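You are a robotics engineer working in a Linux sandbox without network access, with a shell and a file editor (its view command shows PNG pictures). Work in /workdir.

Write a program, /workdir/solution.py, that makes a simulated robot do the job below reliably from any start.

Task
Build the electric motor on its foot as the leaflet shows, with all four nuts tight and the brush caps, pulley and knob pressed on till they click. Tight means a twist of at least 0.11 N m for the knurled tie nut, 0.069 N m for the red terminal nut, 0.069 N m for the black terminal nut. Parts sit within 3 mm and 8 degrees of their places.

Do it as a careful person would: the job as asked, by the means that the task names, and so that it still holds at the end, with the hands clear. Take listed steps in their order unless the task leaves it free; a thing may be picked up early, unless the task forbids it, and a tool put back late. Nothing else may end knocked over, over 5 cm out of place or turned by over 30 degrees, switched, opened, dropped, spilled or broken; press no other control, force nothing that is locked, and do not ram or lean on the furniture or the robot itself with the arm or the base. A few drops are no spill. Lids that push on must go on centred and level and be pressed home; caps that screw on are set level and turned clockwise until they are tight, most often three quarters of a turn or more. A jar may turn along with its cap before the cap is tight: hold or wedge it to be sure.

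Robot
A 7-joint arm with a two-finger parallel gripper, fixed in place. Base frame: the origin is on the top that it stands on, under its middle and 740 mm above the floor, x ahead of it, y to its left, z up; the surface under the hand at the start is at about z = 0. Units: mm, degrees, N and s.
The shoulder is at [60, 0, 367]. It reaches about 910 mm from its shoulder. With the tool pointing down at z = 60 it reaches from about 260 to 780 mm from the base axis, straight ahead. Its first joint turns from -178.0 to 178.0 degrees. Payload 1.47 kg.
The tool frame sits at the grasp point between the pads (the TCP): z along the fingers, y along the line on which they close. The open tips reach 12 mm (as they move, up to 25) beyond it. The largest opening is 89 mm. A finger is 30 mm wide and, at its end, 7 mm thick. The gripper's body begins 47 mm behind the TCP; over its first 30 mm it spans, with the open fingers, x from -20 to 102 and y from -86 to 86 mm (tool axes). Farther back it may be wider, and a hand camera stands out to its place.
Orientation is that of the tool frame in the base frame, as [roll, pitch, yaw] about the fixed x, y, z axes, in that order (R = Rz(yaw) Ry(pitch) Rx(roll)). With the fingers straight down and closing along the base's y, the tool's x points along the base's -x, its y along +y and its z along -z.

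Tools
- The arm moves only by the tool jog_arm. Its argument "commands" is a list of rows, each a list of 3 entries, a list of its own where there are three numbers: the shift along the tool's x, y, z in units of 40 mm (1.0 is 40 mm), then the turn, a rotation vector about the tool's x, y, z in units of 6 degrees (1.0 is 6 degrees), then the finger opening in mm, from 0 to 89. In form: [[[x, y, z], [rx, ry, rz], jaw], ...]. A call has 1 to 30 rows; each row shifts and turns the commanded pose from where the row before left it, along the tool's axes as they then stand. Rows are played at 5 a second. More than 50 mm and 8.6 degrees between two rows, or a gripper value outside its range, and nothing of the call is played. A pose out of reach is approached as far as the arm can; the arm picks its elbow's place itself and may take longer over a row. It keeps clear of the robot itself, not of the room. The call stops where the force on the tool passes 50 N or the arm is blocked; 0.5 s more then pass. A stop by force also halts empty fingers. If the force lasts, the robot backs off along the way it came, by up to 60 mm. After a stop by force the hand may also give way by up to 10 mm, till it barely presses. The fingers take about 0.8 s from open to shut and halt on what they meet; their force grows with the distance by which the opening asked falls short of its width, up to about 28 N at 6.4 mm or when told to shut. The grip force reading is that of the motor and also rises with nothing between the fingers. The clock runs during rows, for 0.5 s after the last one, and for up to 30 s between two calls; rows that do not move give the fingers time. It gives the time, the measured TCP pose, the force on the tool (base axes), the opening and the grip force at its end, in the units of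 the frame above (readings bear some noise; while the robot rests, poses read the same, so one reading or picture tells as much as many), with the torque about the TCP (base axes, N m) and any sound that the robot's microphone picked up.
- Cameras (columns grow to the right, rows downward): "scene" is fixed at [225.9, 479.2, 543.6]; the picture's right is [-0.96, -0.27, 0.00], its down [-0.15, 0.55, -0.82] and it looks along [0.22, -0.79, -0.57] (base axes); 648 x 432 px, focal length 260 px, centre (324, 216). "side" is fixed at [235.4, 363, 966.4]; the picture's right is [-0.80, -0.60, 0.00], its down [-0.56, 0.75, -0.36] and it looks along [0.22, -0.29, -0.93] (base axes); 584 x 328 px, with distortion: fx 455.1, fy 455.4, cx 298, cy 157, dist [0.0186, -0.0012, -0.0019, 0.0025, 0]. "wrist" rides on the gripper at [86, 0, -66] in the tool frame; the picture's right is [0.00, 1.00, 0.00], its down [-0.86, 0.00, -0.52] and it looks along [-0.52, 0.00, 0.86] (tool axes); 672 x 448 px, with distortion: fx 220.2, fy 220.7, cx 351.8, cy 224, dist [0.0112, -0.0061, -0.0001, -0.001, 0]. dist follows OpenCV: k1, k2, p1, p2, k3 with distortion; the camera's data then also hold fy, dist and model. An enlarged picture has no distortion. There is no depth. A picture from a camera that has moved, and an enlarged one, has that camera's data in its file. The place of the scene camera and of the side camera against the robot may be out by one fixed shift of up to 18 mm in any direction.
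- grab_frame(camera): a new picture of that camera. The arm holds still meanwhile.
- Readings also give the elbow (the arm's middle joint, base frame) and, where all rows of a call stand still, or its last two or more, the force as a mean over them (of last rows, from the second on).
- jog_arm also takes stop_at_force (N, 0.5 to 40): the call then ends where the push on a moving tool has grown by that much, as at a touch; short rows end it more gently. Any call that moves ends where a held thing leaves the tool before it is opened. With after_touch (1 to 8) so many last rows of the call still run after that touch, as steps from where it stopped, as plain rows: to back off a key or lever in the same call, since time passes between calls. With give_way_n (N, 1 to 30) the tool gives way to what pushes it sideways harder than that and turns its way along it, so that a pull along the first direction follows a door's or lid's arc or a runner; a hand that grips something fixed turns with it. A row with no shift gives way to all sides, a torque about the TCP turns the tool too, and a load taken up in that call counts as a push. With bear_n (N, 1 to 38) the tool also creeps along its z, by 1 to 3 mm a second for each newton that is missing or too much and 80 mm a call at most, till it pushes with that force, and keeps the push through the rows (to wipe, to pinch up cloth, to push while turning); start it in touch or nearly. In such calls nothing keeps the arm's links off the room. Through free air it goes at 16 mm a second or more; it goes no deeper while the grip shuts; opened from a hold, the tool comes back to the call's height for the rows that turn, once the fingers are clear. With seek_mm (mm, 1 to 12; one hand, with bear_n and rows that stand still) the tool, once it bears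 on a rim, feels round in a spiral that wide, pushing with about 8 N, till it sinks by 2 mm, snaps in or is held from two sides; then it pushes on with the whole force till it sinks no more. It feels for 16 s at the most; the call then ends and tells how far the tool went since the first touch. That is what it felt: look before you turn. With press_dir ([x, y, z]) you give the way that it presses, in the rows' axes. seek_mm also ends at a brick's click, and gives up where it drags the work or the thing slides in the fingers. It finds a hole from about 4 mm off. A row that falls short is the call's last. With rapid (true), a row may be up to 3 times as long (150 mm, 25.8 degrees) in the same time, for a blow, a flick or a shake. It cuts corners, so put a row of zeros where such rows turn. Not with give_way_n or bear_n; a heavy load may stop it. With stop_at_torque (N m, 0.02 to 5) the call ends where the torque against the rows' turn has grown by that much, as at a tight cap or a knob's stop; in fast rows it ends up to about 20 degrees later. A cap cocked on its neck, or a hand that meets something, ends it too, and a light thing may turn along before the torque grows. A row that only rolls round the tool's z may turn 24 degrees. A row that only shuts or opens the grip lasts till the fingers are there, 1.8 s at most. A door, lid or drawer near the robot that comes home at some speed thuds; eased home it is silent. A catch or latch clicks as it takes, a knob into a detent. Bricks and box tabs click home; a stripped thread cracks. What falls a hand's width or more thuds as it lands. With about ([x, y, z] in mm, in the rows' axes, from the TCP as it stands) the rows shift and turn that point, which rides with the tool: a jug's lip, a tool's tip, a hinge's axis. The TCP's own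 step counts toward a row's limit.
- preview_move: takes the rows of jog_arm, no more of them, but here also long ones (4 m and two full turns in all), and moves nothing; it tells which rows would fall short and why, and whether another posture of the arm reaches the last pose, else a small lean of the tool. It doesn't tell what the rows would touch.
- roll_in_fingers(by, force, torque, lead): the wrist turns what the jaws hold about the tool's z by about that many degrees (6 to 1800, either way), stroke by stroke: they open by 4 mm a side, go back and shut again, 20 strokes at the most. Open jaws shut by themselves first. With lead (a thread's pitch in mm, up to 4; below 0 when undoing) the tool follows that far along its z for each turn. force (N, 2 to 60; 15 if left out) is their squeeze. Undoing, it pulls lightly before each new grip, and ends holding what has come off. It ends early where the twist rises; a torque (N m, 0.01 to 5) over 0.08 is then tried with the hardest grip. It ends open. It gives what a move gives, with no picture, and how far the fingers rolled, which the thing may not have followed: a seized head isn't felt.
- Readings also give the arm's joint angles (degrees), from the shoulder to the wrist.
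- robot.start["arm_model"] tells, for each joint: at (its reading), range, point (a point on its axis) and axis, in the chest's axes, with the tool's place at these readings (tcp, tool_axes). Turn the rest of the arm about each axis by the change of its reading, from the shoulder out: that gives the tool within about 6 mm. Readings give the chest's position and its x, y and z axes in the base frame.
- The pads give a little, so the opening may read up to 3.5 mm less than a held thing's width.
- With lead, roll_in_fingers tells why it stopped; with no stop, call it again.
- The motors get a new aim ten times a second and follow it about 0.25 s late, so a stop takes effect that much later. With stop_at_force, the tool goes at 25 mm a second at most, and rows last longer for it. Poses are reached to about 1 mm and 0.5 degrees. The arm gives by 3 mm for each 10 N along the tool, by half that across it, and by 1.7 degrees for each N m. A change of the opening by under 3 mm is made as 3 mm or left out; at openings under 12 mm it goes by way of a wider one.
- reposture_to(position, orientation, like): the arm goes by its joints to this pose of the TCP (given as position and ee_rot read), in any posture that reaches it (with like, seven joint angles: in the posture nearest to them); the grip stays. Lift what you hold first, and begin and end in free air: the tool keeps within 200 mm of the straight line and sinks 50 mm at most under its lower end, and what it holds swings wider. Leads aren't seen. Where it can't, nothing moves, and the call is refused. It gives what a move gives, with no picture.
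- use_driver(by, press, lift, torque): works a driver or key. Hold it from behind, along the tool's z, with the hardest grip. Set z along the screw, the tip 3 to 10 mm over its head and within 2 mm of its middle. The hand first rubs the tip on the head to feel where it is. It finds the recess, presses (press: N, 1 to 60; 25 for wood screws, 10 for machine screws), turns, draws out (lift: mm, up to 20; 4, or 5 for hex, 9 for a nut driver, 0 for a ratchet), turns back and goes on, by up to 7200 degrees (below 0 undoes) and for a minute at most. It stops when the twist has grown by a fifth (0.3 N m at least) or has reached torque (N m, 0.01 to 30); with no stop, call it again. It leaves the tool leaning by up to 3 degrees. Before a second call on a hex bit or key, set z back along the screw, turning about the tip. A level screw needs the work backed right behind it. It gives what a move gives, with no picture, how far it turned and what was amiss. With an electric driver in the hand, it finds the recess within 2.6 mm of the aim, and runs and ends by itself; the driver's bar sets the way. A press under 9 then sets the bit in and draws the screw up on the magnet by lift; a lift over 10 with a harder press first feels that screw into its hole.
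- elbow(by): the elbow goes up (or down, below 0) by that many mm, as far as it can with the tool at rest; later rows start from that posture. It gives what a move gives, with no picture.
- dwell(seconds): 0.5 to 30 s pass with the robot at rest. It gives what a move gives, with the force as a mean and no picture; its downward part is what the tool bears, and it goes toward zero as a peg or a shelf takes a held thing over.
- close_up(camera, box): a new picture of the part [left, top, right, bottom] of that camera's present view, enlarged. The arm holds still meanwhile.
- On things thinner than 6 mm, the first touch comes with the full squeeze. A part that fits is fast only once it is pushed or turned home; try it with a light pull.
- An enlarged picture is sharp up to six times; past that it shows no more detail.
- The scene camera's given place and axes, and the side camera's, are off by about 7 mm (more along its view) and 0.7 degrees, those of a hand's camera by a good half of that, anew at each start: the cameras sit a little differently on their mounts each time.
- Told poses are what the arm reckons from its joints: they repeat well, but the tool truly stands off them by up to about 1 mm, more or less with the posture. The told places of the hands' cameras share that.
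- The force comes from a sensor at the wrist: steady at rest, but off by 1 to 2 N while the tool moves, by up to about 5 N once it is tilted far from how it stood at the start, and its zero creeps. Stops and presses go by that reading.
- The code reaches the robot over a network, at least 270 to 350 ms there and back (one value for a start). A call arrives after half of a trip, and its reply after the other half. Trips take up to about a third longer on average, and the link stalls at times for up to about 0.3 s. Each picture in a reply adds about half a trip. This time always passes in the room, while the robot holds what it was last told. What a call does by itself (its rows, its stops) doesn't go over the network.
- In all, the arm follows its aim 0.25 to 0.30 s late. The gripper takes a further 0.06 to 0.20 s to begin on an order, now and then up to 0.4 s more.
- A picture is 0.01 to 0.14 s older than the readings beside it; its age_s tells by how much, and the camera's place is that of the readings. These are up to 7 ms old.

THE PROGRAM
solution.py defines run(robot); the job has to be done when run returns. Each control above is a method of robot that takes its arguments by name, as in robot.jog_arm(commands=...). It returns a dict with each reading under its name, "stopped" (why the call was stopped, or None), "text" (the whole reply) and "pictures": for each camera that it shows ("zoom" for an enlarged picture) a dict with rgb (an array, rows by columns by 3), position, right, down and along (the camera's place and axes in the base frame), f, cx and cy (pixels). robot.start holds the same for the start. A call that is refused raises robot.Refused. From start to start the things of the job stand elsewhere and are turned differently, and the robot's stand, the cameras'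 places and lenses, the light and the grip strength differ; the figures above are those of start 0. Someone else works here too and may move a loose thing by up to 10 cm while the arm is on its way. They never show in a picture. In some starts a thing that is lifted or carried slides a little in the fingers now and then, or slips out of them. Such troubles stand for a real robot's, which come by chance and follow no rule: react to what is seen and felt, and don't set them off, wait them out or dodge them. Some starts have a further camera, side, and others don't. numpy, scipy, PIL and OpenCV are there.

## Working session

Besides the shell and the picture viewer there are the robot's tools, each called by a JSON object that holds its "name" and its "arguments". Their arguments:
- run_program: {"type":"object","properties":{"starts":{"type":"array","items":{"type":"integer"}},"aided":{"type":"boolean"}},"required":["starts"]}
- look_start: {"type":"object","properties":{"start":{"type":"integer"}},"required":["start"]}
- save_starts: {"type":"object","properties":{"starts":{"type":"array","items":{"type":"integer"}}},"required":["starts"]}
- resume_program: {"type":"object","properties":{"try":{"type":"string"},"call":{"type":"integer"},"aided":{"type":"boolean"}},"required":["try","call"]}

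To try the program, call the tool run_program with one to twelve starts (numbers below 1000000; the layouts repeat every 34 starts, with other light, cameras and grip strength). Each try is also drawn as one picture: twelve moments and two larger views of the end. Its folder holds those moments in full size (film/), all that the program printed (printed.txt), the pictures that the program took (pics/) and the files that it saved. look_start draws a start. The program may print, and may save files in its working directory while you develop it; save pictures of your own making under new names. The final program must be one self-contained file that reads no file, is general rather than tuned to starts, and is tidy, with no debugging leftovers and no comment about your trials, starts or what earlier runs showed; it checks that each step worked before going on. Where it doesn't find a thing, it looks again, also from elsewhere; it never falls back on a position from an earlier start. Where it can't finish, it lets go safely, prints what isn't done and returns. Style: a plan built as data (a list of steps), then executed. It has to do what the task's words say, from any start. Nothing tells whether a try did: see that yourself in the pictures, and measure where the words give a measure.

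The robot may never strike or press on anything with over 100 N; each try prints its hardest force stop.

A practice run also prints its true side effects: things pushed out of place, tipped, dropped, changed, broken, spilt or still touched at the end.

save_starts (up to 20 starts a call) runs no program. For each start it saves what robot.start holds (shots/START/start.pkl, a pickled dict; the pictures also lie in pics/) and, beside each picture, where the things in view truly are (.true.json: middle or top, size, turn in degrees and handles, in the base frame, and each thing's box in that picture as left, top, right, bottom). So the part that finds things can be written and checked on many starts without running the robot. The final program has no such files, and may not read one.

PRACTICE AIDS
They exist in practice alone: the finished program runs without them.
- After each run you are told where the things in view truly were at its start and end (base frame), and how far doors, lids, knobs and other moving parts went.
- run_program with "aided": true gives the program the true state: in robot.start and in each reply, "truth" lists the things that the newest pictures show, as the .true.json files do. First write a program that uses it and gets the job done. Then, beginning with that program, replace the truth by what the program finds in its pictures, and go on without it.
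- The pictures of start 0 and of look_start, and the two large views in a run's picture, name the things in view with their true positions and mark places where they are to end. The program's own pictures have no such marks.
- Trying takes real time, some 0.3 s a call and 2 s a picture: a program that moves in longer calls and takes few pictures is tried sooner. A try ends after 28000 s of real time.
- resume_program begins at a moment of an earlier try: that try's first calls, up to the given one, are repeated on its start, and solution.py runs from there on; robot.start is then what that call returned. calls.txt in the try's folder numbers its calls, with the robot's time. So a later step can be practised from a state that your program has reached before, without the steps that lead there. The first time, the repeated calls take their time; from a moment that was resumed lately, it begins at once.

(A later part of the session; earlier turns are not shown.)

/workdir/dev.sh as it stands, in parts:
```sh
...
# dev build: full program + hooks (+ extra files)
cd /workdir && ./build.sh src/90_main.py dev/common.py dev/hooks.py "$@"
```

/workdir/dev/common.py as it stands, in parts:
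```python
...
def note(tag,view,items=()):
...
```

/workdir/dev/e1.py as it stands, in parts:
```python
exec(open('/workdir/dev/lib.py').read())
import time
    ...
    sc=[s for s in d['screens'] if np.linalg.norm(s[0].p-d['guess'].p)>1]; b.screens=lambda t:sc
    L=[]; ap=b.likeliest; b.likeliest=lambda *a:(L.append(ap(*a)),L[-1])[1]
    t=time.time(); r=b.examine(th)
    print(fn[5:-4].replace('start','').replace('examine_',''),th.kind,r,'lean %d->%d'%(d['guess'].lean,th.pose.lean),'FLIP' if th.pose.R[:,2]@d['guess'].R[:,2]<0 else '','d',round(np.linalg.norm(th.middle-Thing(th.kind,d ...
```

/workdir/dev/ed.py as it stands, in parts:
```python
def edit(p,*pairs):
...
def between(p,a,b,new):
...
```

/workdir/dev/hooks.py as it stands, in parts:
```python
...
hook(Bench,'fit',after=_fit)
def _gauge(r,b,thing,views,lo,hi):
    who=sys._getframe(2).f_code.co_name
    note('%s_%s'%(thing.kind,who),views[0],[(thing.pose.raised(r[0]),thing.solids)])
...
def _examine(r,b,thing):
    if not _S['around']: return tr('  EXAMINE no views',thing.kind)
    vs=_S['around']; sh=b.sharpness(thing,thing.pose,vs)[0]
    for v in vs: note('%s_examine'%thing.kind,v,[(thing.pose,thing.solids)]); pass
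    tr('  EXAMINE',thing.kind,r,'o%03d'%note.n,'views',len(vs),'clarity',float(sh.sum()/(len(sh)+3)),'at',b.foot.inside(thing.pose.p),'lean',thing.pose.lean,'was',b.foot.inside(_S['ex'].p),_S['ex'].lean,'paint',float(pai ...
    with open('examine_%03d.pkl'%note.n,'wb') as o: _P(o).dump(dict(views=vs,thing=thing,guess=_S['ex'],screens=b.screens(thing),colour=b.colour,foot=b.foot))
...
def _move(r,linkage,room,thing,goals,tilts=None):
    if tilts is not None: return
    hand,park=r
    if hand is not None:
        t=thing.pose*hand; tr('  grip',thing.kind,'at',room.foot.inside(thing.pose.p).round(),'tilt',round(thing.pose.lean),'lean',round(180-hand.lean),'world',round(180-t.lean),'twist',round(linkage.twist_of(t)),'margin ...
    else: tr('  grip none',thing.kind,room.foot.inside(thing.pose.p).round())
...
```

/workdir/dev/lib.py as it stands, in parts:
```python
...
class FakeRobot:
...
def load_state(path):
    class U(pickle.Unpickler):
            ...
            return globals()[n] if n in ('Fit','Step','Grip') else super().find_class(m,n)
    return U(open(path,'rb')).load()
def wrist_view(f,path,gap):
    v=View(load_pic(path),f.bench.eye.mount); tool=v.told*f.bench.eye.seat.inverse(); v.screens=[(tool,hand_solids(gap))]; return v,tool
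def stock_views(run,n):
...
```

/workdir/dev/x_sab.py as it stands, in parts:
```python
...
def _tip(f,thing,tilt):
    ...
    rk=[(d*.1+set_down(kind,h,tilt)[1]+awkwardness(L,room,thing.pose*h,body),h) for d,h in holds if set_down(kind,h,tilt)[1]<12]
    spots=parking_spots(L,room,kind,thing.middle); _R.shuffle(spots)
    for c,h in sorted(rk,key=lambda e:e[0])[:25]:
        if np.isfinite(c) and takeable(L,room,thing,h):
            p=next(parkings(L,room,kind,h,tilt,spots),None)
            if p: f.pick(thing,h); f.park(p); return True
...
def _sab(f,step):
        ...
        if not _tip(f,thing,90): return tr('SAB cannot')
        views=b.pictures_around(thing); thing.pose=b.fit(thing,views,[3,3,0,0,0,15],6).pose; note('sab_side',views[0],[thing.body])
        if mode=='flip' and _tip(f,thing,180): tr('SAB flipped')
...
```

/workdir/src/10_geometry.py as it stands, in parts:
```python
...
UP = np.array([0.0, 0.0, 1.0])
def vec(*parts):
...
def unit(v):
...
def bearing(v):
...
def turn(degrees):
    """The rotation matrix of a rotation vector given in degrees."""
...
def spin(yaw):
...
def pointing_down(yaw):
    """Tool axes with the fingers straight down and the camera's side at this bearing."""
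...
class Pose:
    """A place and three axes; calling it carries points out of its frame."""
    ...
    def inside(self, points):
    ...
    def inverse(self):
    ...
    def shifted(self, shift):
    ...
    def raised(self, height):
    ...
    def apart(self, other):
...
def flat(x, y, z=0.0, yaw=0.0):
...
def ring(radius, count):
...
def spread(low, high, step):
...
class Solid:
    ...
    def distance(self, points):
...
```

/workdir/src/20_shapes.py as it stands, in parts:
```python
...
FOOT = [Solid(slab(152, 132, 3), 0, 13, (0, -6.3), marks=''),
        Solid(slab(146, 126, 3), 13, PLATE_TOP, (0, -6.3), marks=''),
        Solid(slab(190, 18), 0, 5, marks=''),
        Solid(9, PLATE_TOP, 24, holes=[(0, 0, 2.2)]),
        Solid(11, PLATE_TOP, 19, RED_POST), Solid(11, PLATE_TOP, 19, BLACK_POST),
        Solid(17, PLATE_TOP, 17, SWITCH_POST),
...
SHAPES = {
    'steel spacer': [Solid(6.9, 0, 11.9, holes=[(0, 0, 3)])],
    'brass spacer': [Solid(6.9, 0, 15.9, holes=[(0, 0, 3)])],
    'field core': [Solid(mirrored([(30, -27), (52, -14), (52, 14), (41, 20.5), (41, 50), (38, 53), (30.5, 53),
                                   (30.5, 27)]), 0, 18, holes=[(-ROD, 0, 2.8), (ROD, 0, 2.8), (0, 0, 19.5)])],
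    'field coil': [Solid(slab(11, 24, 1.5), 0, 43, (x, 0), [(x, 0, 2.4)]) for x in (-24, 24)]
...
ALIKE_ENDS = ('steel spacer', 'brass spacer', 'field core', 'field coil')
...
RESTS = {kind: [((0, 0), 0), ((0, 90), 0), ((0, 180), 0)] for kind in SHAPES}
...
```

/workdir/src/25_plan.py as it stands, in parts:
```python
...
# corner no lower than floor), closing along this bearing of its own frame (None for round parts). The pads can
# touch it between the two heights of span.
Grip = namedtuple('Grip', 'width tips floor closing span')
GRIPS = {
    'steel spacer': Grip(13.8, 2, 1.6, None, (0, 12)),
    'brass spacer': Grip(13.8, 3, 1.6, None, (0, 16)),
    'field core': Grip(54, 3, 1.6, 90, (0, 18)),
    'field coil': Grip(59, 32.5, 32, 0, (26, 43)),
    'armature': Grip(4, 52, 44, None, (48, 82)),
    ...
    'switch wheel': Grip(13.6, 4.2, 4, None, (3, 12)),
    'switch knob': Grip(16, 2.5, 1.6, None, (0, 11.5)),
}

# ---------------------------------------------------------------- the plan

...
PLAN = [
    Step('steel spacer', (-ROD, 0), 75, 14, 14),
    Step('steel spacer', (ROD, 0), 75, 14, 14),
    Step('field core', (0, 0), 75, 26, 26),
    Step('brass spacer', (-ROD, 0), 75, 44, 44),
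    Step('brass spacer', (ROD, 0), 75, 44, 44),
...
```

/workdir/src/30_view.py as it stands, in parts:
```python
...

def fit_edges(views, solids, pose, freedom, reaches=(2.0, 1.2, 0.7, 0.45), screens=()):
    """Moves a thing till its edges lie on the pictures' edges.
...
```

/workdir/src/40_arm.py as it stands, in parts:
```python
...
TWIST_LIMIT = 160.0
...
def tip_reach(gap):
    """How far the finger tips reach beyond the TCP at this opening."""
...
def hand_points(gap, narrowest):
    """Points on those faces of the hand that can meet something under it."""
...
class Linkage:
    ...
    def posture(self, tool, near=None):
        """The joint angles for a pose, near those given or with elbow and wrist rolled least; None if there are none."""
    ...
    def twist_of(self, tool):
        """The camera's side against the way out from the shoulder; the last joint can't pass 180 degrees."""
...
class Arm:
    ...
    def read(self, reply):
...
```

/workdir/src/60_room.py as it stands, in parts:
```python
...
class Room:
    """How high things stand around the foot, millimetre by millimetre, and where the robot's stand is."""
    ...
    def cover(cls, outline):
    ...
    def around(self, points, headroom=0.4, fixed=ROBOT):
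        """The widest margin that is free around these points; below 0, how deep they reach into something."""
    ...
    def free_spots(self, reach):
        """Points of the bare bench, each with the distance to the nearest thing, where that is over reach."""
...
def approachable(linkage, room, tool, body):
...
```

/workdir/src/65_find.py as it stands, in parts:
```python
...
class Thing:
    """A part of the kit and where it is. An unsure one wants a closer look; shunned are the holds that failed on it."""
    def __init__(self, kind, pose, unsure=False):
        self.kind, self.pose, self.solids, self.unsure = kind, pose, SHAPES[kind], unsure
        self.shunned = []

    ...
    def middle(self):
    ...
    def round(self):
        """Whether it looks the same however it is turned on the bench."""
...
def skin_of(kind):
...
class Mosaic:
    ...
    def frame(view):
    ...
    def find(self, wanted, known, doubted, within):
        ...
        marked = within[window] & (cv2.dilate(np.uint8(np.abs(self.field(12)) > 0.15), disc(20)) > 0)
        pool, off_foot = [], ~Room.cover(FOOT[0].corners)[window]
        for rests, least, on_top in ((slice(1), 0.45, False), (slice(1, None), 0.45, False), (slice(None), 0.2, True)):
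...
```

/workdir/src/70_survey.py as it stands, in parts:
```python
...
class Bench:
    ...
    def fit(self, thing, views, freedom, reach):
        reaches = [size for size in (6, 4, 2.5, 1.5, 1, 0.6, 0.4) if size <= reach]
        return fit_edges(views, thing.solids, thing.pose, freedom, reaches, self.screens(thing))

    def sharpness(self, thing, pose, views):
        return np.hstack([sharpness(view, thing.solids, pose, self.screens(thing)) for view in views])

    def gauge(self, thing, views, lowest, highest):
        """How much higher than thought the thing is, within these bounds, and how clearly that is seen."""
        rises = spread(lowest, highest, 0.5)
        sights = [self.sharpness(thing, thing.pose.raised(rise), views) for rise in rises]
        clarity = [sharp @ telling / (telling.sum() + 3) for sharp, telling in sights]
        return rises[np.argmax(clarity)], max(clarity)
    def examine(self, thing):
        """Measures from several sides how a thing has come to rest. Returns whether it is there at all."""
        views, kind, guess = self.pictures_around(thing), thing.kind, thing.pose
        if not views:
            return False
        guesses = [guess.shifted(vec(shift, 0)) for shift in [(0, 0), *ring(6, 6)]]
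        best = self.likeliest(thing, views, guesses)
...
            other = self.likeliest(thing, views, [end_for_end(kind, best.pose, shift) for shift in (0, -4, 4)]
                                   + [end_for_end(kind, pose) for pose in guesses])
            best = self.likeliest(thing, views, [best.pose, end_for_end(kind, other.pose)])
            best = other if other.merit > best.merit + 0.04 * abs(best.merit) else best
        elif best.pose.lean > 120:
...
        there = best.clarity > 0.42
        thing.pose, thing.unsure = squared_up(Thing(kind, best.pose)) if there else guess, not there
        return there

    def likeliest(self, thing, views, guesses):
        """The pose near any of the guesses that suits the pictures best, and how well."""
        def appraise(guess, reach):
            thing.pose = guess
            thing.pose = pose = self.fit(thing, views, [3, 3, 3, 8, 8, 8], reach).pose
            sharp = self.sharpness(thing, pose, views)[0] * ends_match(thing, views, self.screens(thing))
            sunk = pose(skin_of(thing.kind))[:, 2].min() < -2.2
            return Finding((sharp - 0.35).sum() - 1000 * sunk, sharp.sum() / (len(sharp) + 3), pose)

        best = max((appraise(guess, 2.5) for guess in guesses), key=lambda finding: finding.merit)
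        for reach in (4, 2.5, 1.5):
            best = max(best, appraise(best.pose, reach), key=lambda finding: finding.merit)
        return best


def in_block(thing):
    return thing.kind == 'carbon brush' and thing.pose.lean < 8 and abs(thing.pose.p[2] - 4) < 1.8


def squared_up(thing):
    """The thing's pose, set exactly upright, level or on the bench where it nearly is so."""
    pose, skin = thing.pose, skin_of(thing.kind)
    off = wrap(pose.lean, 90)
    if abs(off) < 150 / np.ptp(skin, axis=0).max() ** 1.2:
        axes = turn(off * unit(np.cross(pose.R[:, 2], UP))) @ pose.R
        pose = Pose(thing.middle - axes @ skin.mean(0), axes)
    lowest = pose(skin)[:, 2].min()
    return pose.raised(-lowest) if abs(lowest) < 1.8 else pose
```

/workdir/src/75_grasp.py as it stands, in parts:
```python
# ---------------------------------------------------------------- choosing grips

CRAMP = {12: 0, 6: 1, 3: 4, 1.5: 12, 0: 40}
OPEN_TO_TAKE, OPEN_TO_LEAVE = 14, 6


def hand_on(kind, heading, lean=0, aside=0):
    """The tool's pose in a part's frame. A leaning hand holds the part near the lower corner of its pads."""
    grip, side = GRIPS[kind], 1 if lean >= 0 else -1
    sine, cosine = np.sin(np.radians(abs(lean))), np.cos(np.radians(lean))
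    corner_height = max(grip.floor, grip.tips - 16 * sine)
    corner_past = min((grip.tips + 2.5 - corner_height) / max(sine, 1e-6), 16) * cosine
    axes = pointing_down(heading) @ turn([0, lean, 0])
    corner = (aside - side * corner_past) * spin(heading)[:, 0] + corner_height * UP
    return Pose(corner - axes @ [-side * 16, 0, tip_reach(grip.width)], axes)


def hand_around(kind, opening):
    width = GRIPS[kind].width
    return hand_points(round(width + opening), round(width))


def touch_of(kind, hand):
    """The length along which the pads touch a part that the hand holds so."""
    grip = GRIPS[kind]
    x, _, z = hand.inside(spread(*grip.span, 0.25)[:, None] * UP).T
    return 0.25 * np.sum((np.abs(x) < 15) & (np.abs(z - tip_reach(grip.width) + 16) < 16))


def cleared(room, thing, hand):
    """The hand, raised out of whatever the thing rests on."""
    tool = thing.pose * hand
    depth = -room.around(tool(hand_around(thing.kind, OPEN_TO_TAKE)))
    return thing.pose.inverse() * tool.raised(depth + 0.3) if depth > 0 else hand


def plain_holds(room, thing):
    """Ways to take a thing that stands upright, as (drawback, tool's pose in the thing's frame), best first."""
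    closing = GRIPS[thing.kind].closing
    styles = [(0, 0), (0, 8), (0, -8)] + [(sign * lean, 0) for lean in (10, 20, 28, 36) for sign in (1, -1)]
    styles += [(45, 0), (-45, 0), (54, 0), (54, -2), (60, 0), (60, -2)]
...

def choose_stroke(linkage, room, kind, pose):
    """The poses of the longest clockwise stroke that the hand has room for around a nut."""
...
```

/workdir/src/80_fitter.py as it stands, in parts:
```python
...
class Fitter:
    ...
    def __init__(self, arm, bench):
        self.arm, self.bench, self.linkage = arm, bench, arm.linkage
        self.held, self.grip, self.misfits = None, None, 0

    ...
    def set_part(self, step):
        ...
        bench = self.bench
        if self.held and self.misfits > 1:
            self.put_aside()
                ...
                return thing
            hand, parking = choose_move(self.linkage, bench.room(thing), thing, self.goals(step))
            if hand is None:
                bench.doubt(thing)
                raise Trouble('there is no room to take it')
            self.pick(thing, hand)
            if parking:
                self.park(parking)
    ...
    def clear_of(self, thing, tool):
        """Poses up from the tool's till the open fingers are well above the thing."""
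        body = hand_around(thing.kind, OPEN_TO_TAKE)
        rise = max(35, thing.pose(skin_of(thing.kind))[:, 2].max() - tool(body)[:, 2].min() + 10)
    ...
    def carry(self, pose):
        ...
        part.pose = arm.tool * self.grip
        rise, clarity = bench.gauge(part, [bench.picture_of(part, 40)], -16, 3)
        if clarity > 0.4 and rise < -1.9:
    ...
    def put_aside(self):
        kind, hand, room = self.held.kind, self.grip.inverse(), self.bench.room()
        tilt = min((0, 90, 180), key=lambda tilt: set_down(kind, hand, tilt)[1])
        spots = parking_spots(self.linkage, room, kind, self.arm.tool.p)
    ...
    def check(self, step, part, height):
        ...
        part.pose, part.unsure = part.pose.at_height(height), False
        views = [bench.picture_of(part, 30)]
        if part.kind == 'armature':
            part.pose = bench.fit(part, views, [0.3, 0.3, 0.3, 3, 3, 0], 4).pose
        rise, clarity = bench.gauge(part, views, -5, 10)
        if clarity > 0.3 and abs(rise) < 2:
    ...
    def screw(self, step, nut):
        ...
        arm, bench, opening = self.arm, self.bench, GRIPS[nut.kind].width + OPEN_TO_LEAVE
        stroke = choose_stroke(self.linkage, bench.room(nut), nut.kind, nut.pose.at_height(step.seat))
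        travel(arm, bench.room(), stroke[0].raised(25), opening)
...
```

View /workdir/v/a.png

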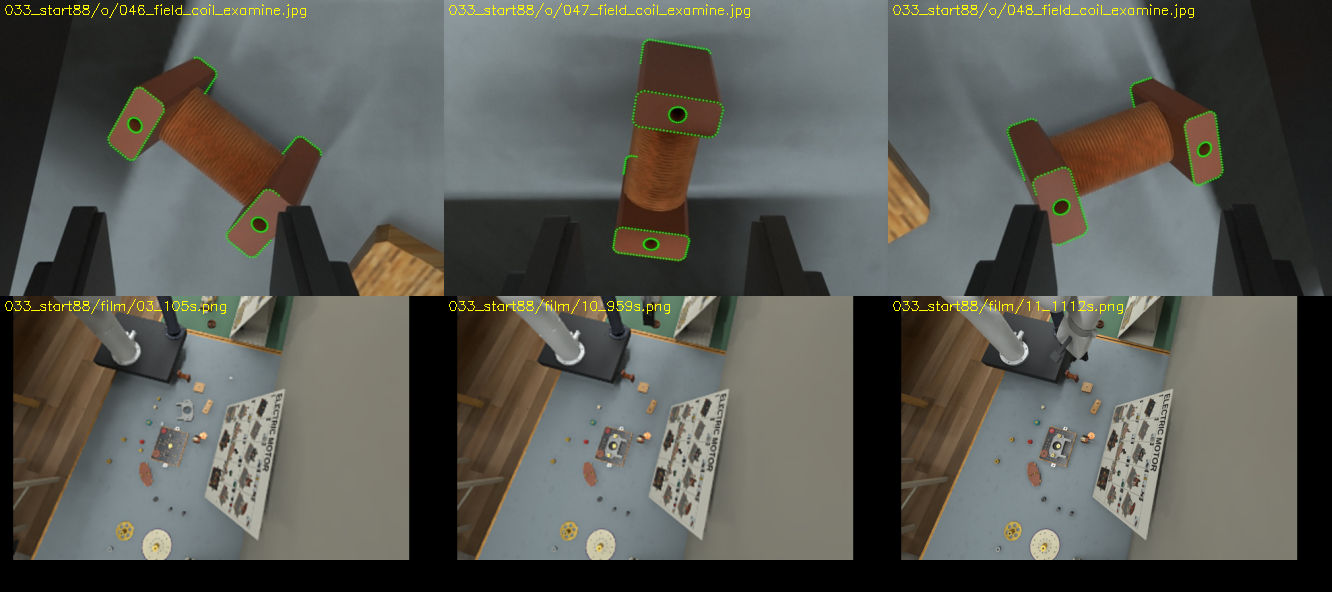

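```bash
cd /workdir && cp -r src src_bak2 && cat > /tmp/p.py <<'E'
exec(open('/workdir/dev/ed.py').read())
import re
p='src/25_plan.py'
edit(p,("""# touch it between the two heights of span.
Grip = namedtuple('Grip', 'width tips floor closing span')""","""# touch it between the two heights of span, at this x of the part. A spare grip only serves to move it into the open.
Grip = namedtuple('Grip', 'width tips floor closing span x', defaults=(0,))"""),
("""    'switch knob': Grip(16, 2.5, 1.6, None, (0, 11.5)),
}
""","""    'switch knob': Grip(16, 2.5, 1.6, None, (0, 11.5)),
}
SPARE_GRIPS = {'field coil': [Grip(24, 22, 12, 90, (5, 43), x) for x in (-24, 24)]}
"""))
edit('src/65_find.py',("        self.shunned = []","        self.grip, self.shunned = GRIPS.get(kind), []"),
("~Room.cover(FOOT[0].corners)[window]","~(Room.cover(FOOT[0].corners) | Room.cover(FOOT[2].corners))[window]"))
open('src/75_grasp.py','w').write('''# ---------------------------------------------------------------- choosing grips

CRAMP = {12: 0, 6: 1, 3: 4, 1.5: 12, 0: 40}
OPEN_TO_TAKE, OPEN_TO_LEAVE = 14, 6


def hand_on(grip, heading, lean=0, aside=0):
    """The tool's pose in a part's frame. A leaning hand holds the part near the lower corner of its pads."""
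    side, sine, cosine = 1 if lean >= 0 else -1, np.sin(np.radians(abs(lean))), np.cos(np.radians(lean))
    corner_height = max(grip.floor, grip.tips - 16 * sine)
    corner_past = min((grip.tips + 2.5 - corner_height) / max(sine, 1e-6), 16) * cosine
    axes = pointing_down(heading) @ turn([0, lean, 0])
    corner = (aside - side * corner_past) * spin(heading)[:, 0] + [grip.x, 0, corner_height]
    return Pose(corner - axes @ [-side * 16, 0, tip_reach(grip.width)], axes)


def hand_around(grip, opening):
    return hand_points(round(grip.width + opening), round(grip.width))


def touch_of(grip, hand):
    """The length along which the pads touch a part that the hand holds so."""
    x, _, z = hand.inside(spread(*grip.span, 0.25)[:, None] * UP + [grip.x, 0, 0]).T
    return 0.25 * np.sum((np.abs(x) < 15) & (np.abs(z - tip_reach(grip.width) + 16) < 16))


def cleared(room, thing, hand):
    """The hand, raised out of whatever the thing rests on."""
    tool = thing.pose * hand
    depth = -room.around(tool(hand_around(thing.grip, OPEN_TO_TAKE)))
    return thing.pose.inverse() * tool.raised(depth + 0.3) if depth > 0 else hand


def plain_holds(room, thing):
    """Ways to take a thing that stands upright, as (drawback, tool's pose in the thing's frame), best first."""
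    grip = thing.grip
    styles = [(0, 0), (0, 8), (0, -8)] + [(sign * lean, 0) for lean in (10, 20, 28, 36) for sign in (1, -1)]
    styles += [(0, 11), (0, -11), (45, 0), (-45, 0), (54, 0), (54, -2), (60, 0), (60, -2)]
    holds = []
    for lean, aside in styles:
        headings = range(0, 360, 10 if lean < 50 else 4) if grip.closing is None else (grip.closing - 90, grip.closing + 90)
        drawback = 0.5 * abs(lean) + 0.25 * abs(aside) + 12 * (abs(aside) > 8)
        holds += [(drawback, hand_on(grip, heading, lean, aside)) for heading in headings]
    if thing.kind == 'brush plate':
        holds = [(drawback, cleared(room, thing, hand)) for drawback, hand in holds]
    return [hold for hold in holds if touch_of(grip, hold[1]) > 1.5]


def pinches(room, thing):
    """Ways to take a thing that has fallen over, with the fingers closing level, as plain_holds gives them."""
    grip, up, holds = thing.grip, thing.pose.R[2], []
    if grip.closing is not None:
        closings = (grip.closing, grip.closing + 180)
    else:
        closings = range(0, 360, 20) if abs(up[2]) > 0.97 else (bearing(up) - 90, bearing(up) + 90)
    for closing in closings:
        across = spin(closing)[:, 0]
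        if abs(up @ across) > 0.9:
            continue
        for lean in (0, 20, -20, -28, -35, 35, 45, 54, 60):
            along = turn(lean * across) @ unit((up @ across) * across - up)
            axes = np.stack([np.cross(across, along), across, along], 1)
            for aside in np.arange(-24, 24.1, 2):
                hand = Pose([grip.x, 0, np.mean(grip.span)] - axes @ [aside, 0, tip_reach(grip.width) - 12], axes)
                hand = cleared(room, thing, hand)
                touch = touch_of(grip, hand)
                if touch > min(3.5, 0.6 * np.ptp(grip.span), 0.45 * grip.width):
                    holds.append((0.05 * abs(lean) + 40 / touch + 0.02 * abs(aside), hand))
    return sorted(holds, key=lambda hold: hold[0])


def holds_on(room, thing):
    """The ways to take a thing as it rests; those like one that has failed on it come off worse."""
    return [(drawback + 25 * sum((thing.pose * hand).apart(tool)[1] < 15 for tool in thing.shunned), hand)
            for drawback, hand in (plain_holds if thing.pose.lean < 15 else pinches)(room, thing)]


def awkwardness(linkage, room, tool, body):
    """How cramped, twisted or stretched the arm is at a pose; infinite where it can't be."""
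    twist, slack = abs(linkage.twist_of(tool)), min(linkage.slack(tool) + linkage.slack(tool.raised(25)))
    if twist > TWIST_LIMIT or slack < -3 or tool.lean < 115:
        return np.inf
    strain = max(twist - 100, 0) / 10 + twist / 200 + max(20 - slack, 0) ** 2 / 30
    return CRAMP.get(room.around(tool(body)), np.inf) + strain


def takeable(linkage, room, thing, hand):
    """Whether the hand can get there, and would touch the thing with its pads alone."""
    points = hand(hand_around(thing.grip, 2))
    points = points[np.linalg.norm(points, axis=1) < 100]
    return (min(solid.distance(points).min() for solid in thing.solids) > -1
            and approachable(linkage, room, thing.pose * hand, hand_around(thing.grip, OPEN_TO_TAKE)))


def turned_poses(kind, pose):
    """The poses in which a part looks as it does in this one."""
    yaws = range(0, 360, 10) if GRIPS[kind].closing is None else (0,) if kind == 'field core' else (0, 180)
    return [pose * flat(0, 0, 0, yaw) for yaw in yaws]


def easiest_goal(linkage, room, grip, hand, goals):
    """Of the part's goal poses, the one that suits this hold best, after its awkwardness."""
    body = hand_around(grip, OPEN_TO_LEAVE)
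    costs = [awkwardness(linkage, room, goal * hand, body) for goal in goals]
    for i in np.argsort(costs):
        if np.isfinite(costs[i]) and linkage.posture(goals[i] * hand) is not None:
            return costs[i], goals[i]
    return np.inf, None


def choose_hold(linkage, room, thing, holds, goals):
    """The hold that serves best to take a thing and to set it at one of the goals; None if none does."""
    body, best, best_hand, tried = hand_around(thing.grip, OPEN_TO_TAKE), np.inf, None, {}
    for drawback, hand in holds:
        cost = drawback + awkwardness(linkage, room, thing.pose * hand, body) if drawback < best else np.inf
        if cost < best:
            in_hand = hand.inverse()
            style = tuple(vec(in_hand.p, in_hand.R[:, 2], in_hand.R[:, 0] * (thing.grip.closing is not None)).round(1))
            if style not in tried:
                tried[style] = easiest_goal(linkage, room, thing.grip, hand, goals)[0]
            if cost + tried[style] < best and takeable(linkage, room, thing, hand):
                best, best_hand = cost + tried[style], hand
    return best_hand


def parking_spots(linkage, room, thing):
    """A few roomy spots of the bench within the arm's easy reach."""
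    skin = skin_of(thing.kind)
    reach = np.linalg.norm((skin - skin.mean(0))[:, :2], axis=1).max()
    spots, clear = room.free_spots(reach + 14)
    costs = (np.abs(np.linalg.norm((spots - linkage.shoulder)[:, :2], axis=1) - 470) / 40
             - np.minimum(clear - reach, 60) / 8 + np.linalg.norm(spots - thing.middle, axis=1) / 100)
    chosen = []
    for spot in spots[np.argsort(costs)]:
        if len(chosen) < 8 and all(np.linalg.norm(spot - other) > 50 for other in chosen):
            chosen.append(spot)
    return chosen


def set_down(part, hand, tilt):
    """How the held part comes down on the bench, tilted about the fingers' line: its pose and the fall that is left."""
    rests = [resting(part.kind, way * tilt * hand.R[:, 1]) for way in (1, -1)]
    rest = max(rests, key=lambda rest: (rest * hand).lean)
    fall = max(0.8 - (rest * hand)(hand_around(part.grip, OPEN_TO_LEAVE))[:, 2].min(), 0)
    return rest.shifted(vec(-rest(skin_of(part.kind).mean(0))[:2], fall)), fall


def parkings(linkage, room, part, hand, tilt, spots):
    """The poses in which the hand can leave a part at one of the spots, the easiest first."""
    rest, body = set_down(part, hand, tilt)[0], hand_around(part.grip, OPEN_TO_TAKE)
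    for spot in spots:
        poses = [flat(*spot, yaw) * rest for yaw in range(0, 360, 15)]
        costs = [awkwardness(linkage, room, pose * hand, body) for pose in poses]
        for i in np.argsort(costs):
            if costs[i] < 12 and approachable(linkage, room, poses[i] * hand, body):
                yield poses[i]


def choose_parking(linkage, room, thing, goals, tilt):
    """A hold on a thing and a pose on the bench, tilted so, from which it can be taken on; None if there is none."""
    holds, body = holds_on(room, thing), hand_around(thing.grip, OPEN_TO_TAKE)
    falls = [set_down(thing, hand, tilt)[1] for _, hand in holds]
    ranked = [(drawback + 1.5 * fall + awkwardness(linkage, room, thing.pose * hand, body), hand)
              for (drawback, hand), fall in zip(holds, falls) if fall < min(8, 0.55 * thing.grip.width)]
    hands = (hand for cost, hand in sorted(ranked, key=lambda hold: hold[0])
             if np.isfinite(cost) and takeable(linkage, room, thing, hand))
    spots = parking_spots(linkage, room, thing)
    for hand in islice(hands, 4):
        for pose in islice(parkings(linkage, room, thing, hand, tilt, spots), 30):
            parked = Thing(thing.kind, pose.raised(-pose(skin_of(thing.kind))[:, 2].min()))
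            if choose_move(linkage, room, parked, goals, (0,) if tilt else ()):
                return hand, pose
    return None


def choose_move(linkage, room, thing, goals, tilts=(0, 90)):
    """Sets a thing's grip and gives the hold, with the pose in which to park it first (None: straight to a goal).

    A fallen thing is parked upright or, where that is too much for one move, on its side so that the next one can do.
    """
    kind, thing.grip = thing.kind, GRIPS[thing.kind]
    if thing.pose.lean < 6 or kind in ('armature', 'carbon brush'):
        hand = choose_hold(linkage, room, thing, holds_on(room, thing), goals)
        if hand:
            return hand, None
    for tilt in tilts:
        if thing.upright and tilt or kind == 'armature' and not thing.upright and not tilt:
            continue
        for thing.grip in [GRIPS[kind]] + SPARE_GRIPS.get(kind, []) * (not tilt):
            move = choose_parking(linkage, room, thing, goals, tilt)
            if move:
                return move
    return None


'''+(lambda s:s[s.index('def choose_stroke'):])(open('src_bak2/75_grasp.py').read()).replace('room, kind, pose','room, grip, pose').replace('hand_around(kind','hand_around(grip').replace('hand_on(kind','hand_on(grip'))
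p='src/80_fitter.py'
s=open(p).read()
s=s.replace('self.grip','self.in_hand')
s=re.sub(r'GRIPS\[(thing|part|nut|self\.held)\.kind\]',r'\1.grip',s)
s=s.replace('hand_around(thing.kind','hand_around(thing.grip').replace('bench.room(nut), nut.kind,','bench.room(nut), nut.grip,').replace('bench.room(), part.kind, self.in_hand','bench.room(), part.grip, self.in_hand')
open(p,'w').write(s)
edit(p,("""            hand, parking = choose_move(self.linkage, bench.room(thing), thing, self.goals(step))
            if hand is None:
""","""            move = choose_move(self.linkage, bench.room(thing), thing, self.goals(step))
            if not move:
"""),("""            self.pick(thing, hand)
""","""            hand, parking = move
            self.pick(thing, hand)
"""),("""        kind, hand, room = self.held.kind, self.in_hand.inverse(), self.bench.room()
        tilt = min((0, 90, 180), key=lambda tilt: set_down(kind, hand, tilt)[1])
        spots = parking_spots(self.linkage, room, kind, self.arm.tool.p)
        pose = next(parkings(self.linkage, room, kind, hand, tilt, spots), None)
""","""        part, hand, room = self.held, self.in_hand.inverse(), self.bench.room()
        tilt = min((0, 90, 180), key=lambda tilt: set_down(part, hand, tilt)[1])
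        pose = next(parkings(self.linkage, room, part, hand, tilt, parking_spots(self.linkage, room, part)), None)
"""),("if self.held and self.misfits > 1:","if self.held and (self.misfits > 1 or self.held.grip != GRIPS[step.part]):"))
p='src/70_survey.py'
between(p,"        guesses = [guess.shifted(vec(shift, 0))","def in_block(",'''        guesses = [guess.shifted(vec(shift, 0)) for shift in [(0, 0), *ring(6, 6)]]
        best = self.likeliest(kind, views, screens, guesses)
        if best.clarity < 0.55:
            best = self.likeliest(kind, views, screens, [best.pose, *other_rests(thing)], 4)
        if kind not in ALIKE_ENDS + ('armature',):
            other = self.likeliest(kind, views, screens, [end_for_end(kind, best.pose, shift) for shift in (0, -4, 4)]
                                   + [end_for_end(kind, pose) for pose in guesses])
            best = self.likeliest(kind, views, screens, [best.pose, end_for_end(kind, other.pose)])
            best = other if other.merit > best.merit + 0.04 * abs(best.merit) else best
        elif best.pose.lean > 120:
            best = best._replace(pose=end_for_end(kind, best.pose))
        best = appraise(Thing(kind, squared_up(Thing(kind, best.pose))), views, screens)
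        thing.unsure = best.clarity < 0.42
        thing.pose = guess if thing.unsure else best.pose
        return not thing.unsure


def appraise(thing, views, screens):
    """How well the pictures bear a thing out where it is."""
    sharp = np.hstack([sharpness(view, thing.solids, thing.pose, screens)[0] for view in views])
    sharp = sharp * ends_match(thing, views, screens)
    sunk = thing.pose(skin_of(thing.kind))[:, 2].min() < -2.2
    return Finding((sharp - 0.35).sum() - 1000 * sunk, sharp.sum() / (len(sharp) + 3), thing.pose)


def likeliest(kind, views, screens, guesses, reach=2.5):
    """The pose near any of the guesses that suits the pictures best, and how well."""
    def fitted(guess, reach):
        pose = fit_edges(views, SHAPES[kind], guess, [3, 3, 3, 8, 8, 8], reach, screens).pose
        return appraise(Thing(kind, pose), views, screens)

    best = max((fitted(guess, reach) for guess in guesses), key=lambda finding: finding.merit)
    for reach in (4, 2.5, 1.5):
        best = max(best, fitted(best.pose, reach), key=lambda finding: finding.merit)
    return best


def other_rests(thing):
    """The poses in which a thing might rest at about the same spot."""
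    kind, skin, poses = thing.kind, skin_of(thing.kind), []
    for tilt, _ in RESTS[kind]:
        rest = resting(kind, tilt, thing.pose(skin)[:, 2].min())
        rest = rest.shifted(vec(-rest(skin.mean(0))[:2], 0))
        poses += [flat(*thing.middle[:2], 0, yaw) * rest for yaw in range(0, 360, 360 if Thing(kind, rest).round else 20)]
    return poses


''')
s=open(p).read().replace('self.likeliest(','likeliest('); open(p,'w').write(s)
edit(p,("        views, kind, guess = self.pictures_around(thing), thing.kind, thing.pose","        views, screens, kind, guess = self.pictures_around(thing), self.screens(thing), thing.kind, thing.pose"),
("""        reaches = [size for size in (6, 4, 2.5, 1.5, 1, 0.6, 0.4) if size <= reach]
        return fit_edges(views, thing.solids, thing.pose, freedom, reaches, self.screens(thing))

    def sharpness(self, thing, pose, views):
        return np.hstack([sharpness(view, thing.solids, pose, self.screens(thing)) for view in views])
""","""        return fit_edges(views, thing.solids, thing.pose, freedom, steps_from(reach), self.screens(thing))
"""),("[3, 3, 3, 8, 8, 8], reach, screens)","[3, 3, 3, 8, 8, 8], steps_from(reach), screens)"),
("""        sights = [self.sharpness(thing, thing.pose.raised(rise), views) for rise in rises]
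""","""        sights = [sharpness(view, thing.solids, thing.pose.raised(rise), screens) for rise in rises]
"""),("def gauge(self, thing, views, lowest","def gauge(self, thing, view, lowest"),("rises = spread(lowest, highest, 0.5)","rises, screens = spread(lowest, highest, 0.5), self.screens(thing)"))
edit('src/30_view.py',("def fit_edges(views, solids, pose, freedom, reaches=(2.0, 1.2, 0.7, 0.45), screens=()):",'''def steps_from(reach):
    """Ever smaller distances within which to look for an edge."""
    return [size for size in (4, 2.5, 1.5, 1, 0.6, 0.4) if size <= reach]


def fit_edges(views, solids, pose, freedom, reaches, screens=()):'''))
edit('src/80_fitter.py',("bench.gauge(part, [bench.picture_of(part, 40)], -16, 3)","bench.gauge(part, bench.picture_of(part, 40), -16, 3)"),
("views = [bench.picture_of(part, 30)]","view = bench.picture_of(part, 30)"),("bench.fit(part, views, [0.3","bench.fit(part, [view], [0.3"),("bench.gauge(part, views, -5, 10)","bench.gauge(part, view, -5, 10)"))
p='dev/hooks.py'
s=open(p).read()
s=s.replace("def _gauge(r,b,thing,views,lo,hi):\n","def _gauge(r,b,thing,view,lo,hi):\n    views=[view]\n").replace("sh=b.sharpness(thing,thing.pose,vs)[0]","sh=appraise(thing,vs,b.screens(thing))").replace("float(sh.sum()/(len(sh)+3))","float(sh.clarity)")
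s=s.replace("hand,park=r\n","hand,park=r or (None,None)\n").replace("hand_around(thing.kind","hand_around(thing.grip").replace("touch_of(thing.kind","touch_of(thing.grip").replace("f.grip","f.in_hand")
open(p,'w').write(s)
p='dev/x_sab.py'
s=open(p).read()
s=s.replace("hand_around(kind","hand_around(thing.grip").replace("set_down(kind","set_down(thing").replace("parking_spots(L,room,kind,thing.middle)","parking_spots(L,room,thing)").replace("parkings(L,room,kind","parkings(L,room,thing").replace("views=b.pictures_around(thing); thing.pose=b.fit(thing,views,[3,3,0,0,0,15],6).pose; note('sab_side',views[0],[thing.body])","b.examine(thing)")
open(p,'w').write(s)
s=open('dev/lib.py').read()
s=s.replace("    return U(open(path,'rb')).load()\n","    return U(open(path,'rb')).load()\nThing.grip=None\n") if 'Thing.grip=None' not in s else s; open('dev/lib.py','w').write(s)
s=open('dev/e1.py').read().replace("L=[]; ap=b.likeliest; b.likeliest=lambda *a:(L.append(ap(*a)),L[-1])[1]","L=[]; likeliest=lambda *a:(L.append(ap(*a)),L[-1])[1]").replace("ims=[]","ap=likeliest").replace("round(A.clarity,2)","round(float(A.clarity),2)"); open('dev/e1.py','w').write(s)
E
python3 /tmp/p.py && ./dev.sh && python3 dev/e1.py 'runs/033_start88/examine_0[0-3]*' 'runs/032_start80/examine_02*' 'runs/029_start51/examine_022*' 'runs/029_start45/examine_003*' 'runs/032_start81/examine_0[56]*' 'runs/031_start73/examine*'| cut -c1-150
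python3 - <<'E'
exec(open('/workdir/dev/lib.py').read())
import time
f=load_state('runs/033_start88/state_5.pkl')['f']; b=f.bench
for i in (5,6):
    th=[t for t in b.loose if t.kind==PLAN[i].part][0]; t=time.time(); r=choose_move(f.linkage,b.room(th),th,f.goals(PLAN[i])); print(th.grip,r and (180-r[0].lean,r[1] and b.foot.inside(r[1].p)),time.time()-t)
E
```

```text
2123 solution.py
029_45/003 red nut False lean 0->0  d 0.0 low 0.0 merit [-342, -349, -471, -349] cl [0.09, 0.09, 0.09, 0.09] 4s
029_51/022 pulley False lean 90->90  d 0.0 low 0.0 merit [-167, -168, -164, -168] cl [0.18, 0.19, 0.17, 0.19] 3s
031_73/043 tie nut False lean 0->0  d 0.0 low 68.0 merit [-210, -207, -293, -208] cl [0.2, 0.2, 0.2, 0.2] 5s
031_73/046 tie nut True lean 0->0  d 0.5 low 0.0 merit [594, 450, 594] cl [0.78, 0.58, 0.78] 2s
031_73/072 brush cap True lean 0->0  d 1.8 low 67.7 merit [479, 257, 479] cl [0.77, 0.48, 0.77] 2s
032_80/025 field coil True lean 0->90  d 11.8 low 0.0 merit [-106, 418] cl [0.23, 0.75] 5s
032_80/028 field coil True lean 90->90  d 0.9 low 0.0 merit [388] cl [0.74] 1s
032_81/050 carbon brush False lean 0->0  d 0.0 low 44.0 merit [-129, -140, -34, -67] cl [0.15, 0.13, 0.0, 0.02] 6s
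032_81/053 carbon brush False lean 0->0  d 0.0 low 0.0 merit [-525, -69, 0, 0] cl [0.0, 0.0, 0.0, 0.0] 7s
032_81/056 carbon brush False lean 90->90  d 0.0 low 0.0 merit [0, 0, 0, 0] cl [0.0, 0.0, 0.0, 0.0] 7s
032_81/059 carbon brush False lean 90->90  d 0.0 low 14.0 merit [-186, -159, -105, -112] cl [0.0, 0.0, 0.0, 0.0] 6s
032_81/062 carbon brush False lean 89->89  d 0.0 low 12.8 merit [-33, -33, 0, 0] cl [0.0, 0.0, 0.0, 0.0] 6s
032_81/065 carbon brush False lean 90->90  d 0.0 low 0.0 merit [-413, -360, -373, -362] cl [0.0, 0.0, 0.0, 0.0] 9s
032_81/068 carbon brush False lean 0->0  d 0.0 low 14.0 merit [-518, -253, -592, -233] cl [0.05, 0.26, 0.0, 0.26] 5s
033_88/009 steel spacer False lean 90->90  d 0.0 low 0.0 merit [429, 385] cl [0.49, 0.49] 5s
033_88/012 steel spacer True lean 0->89  d 3.1 low 0.0 merit [-392, 529] cl [0.22, 0.51] 2s
033_88/015 steel spacer False lean 90->90  d 0.0 low 0.0 merit [-276, -184] cl [0.27, 0.29] 2s
033_88/018 steel spacer True lean 90->90  d 3.6 low 0.0 merit [629, 618] cl [0.54, 0.54] 2s
033_88/024 steel spacer True lean 0->0  d 1.1 low -0.0 merit [1049] cl [0.69] 0s
033_88/033 field core True lean 0->0  d 0.3 low -0.0 merit [803] cl [0.72] 2s
Grip(width=24, tips=22, floor=12, closing=90, span=(5, 43), x=-24) (28.0, array([-400.,  160.,    0.])) 0.44967198371887207
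Grip(width=4, tips=52, floor=44, closing=None, span=(48, 82), x=0) (109.99999999999999, array([-316.99,  157.02,   17.92])) 7.369640111923218
```

```bash
cd /workdir && ls && wc -l src/*.py && cat dev.sh build.sh && ls runs | tail -20
```

```text
__pycache__
build.sh
dev
dev.sh
mont.py
old
pics
runs
shots
solution.py
src
src_bak1
src_bak2
start0
v
   11 src/00_head.py
  216 src/10_geometry.py
   73 src/20_shapes.py
   48 src/25_plan.py
  150 src/30_view.py
  214 src/40_arm.py
   39 src/45_eye.py
  103 src/50_foot.py
  112 src/60_room.py
  261 src/65_find.py
  242 src/70_survey.py
  221 src/75_grasp.py
  281 src/80_fitter.py
   12 src/90_main.py
 1983 total
#!/bin/bash
# dev build: full program + hooks (+ extra files)
cd /workdir && ./build.sh src/90_main.py dev/common.py dev/hooks.py "$@"
#!/bin/bash
# usage: build.sh [extra files appended instead of src/9*]
cd /workdir
if [ $# -eq 0 ]; then files="src/[0-9]*.py"; else files="src/[0-8]*.py $*"; fi
python3 - $files <<'P'
import sys
open('/workdir/solution.py','w').write('\n\n'.join(open(f).read().strip('\n')+'\n' for f in sys.argv[1:]))
P
python3 -m py_compile solution.py && wc -l solution.py
031_start72
031_start73
031_start74
031_start75
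032_start103
032_start76
032_start77
032_start78
032_start79
032_start80
032_start81
032_start82
033_start83
033_start84
033_start85
033_start86
033_start87
033_start88
033_start89
033_start90
```

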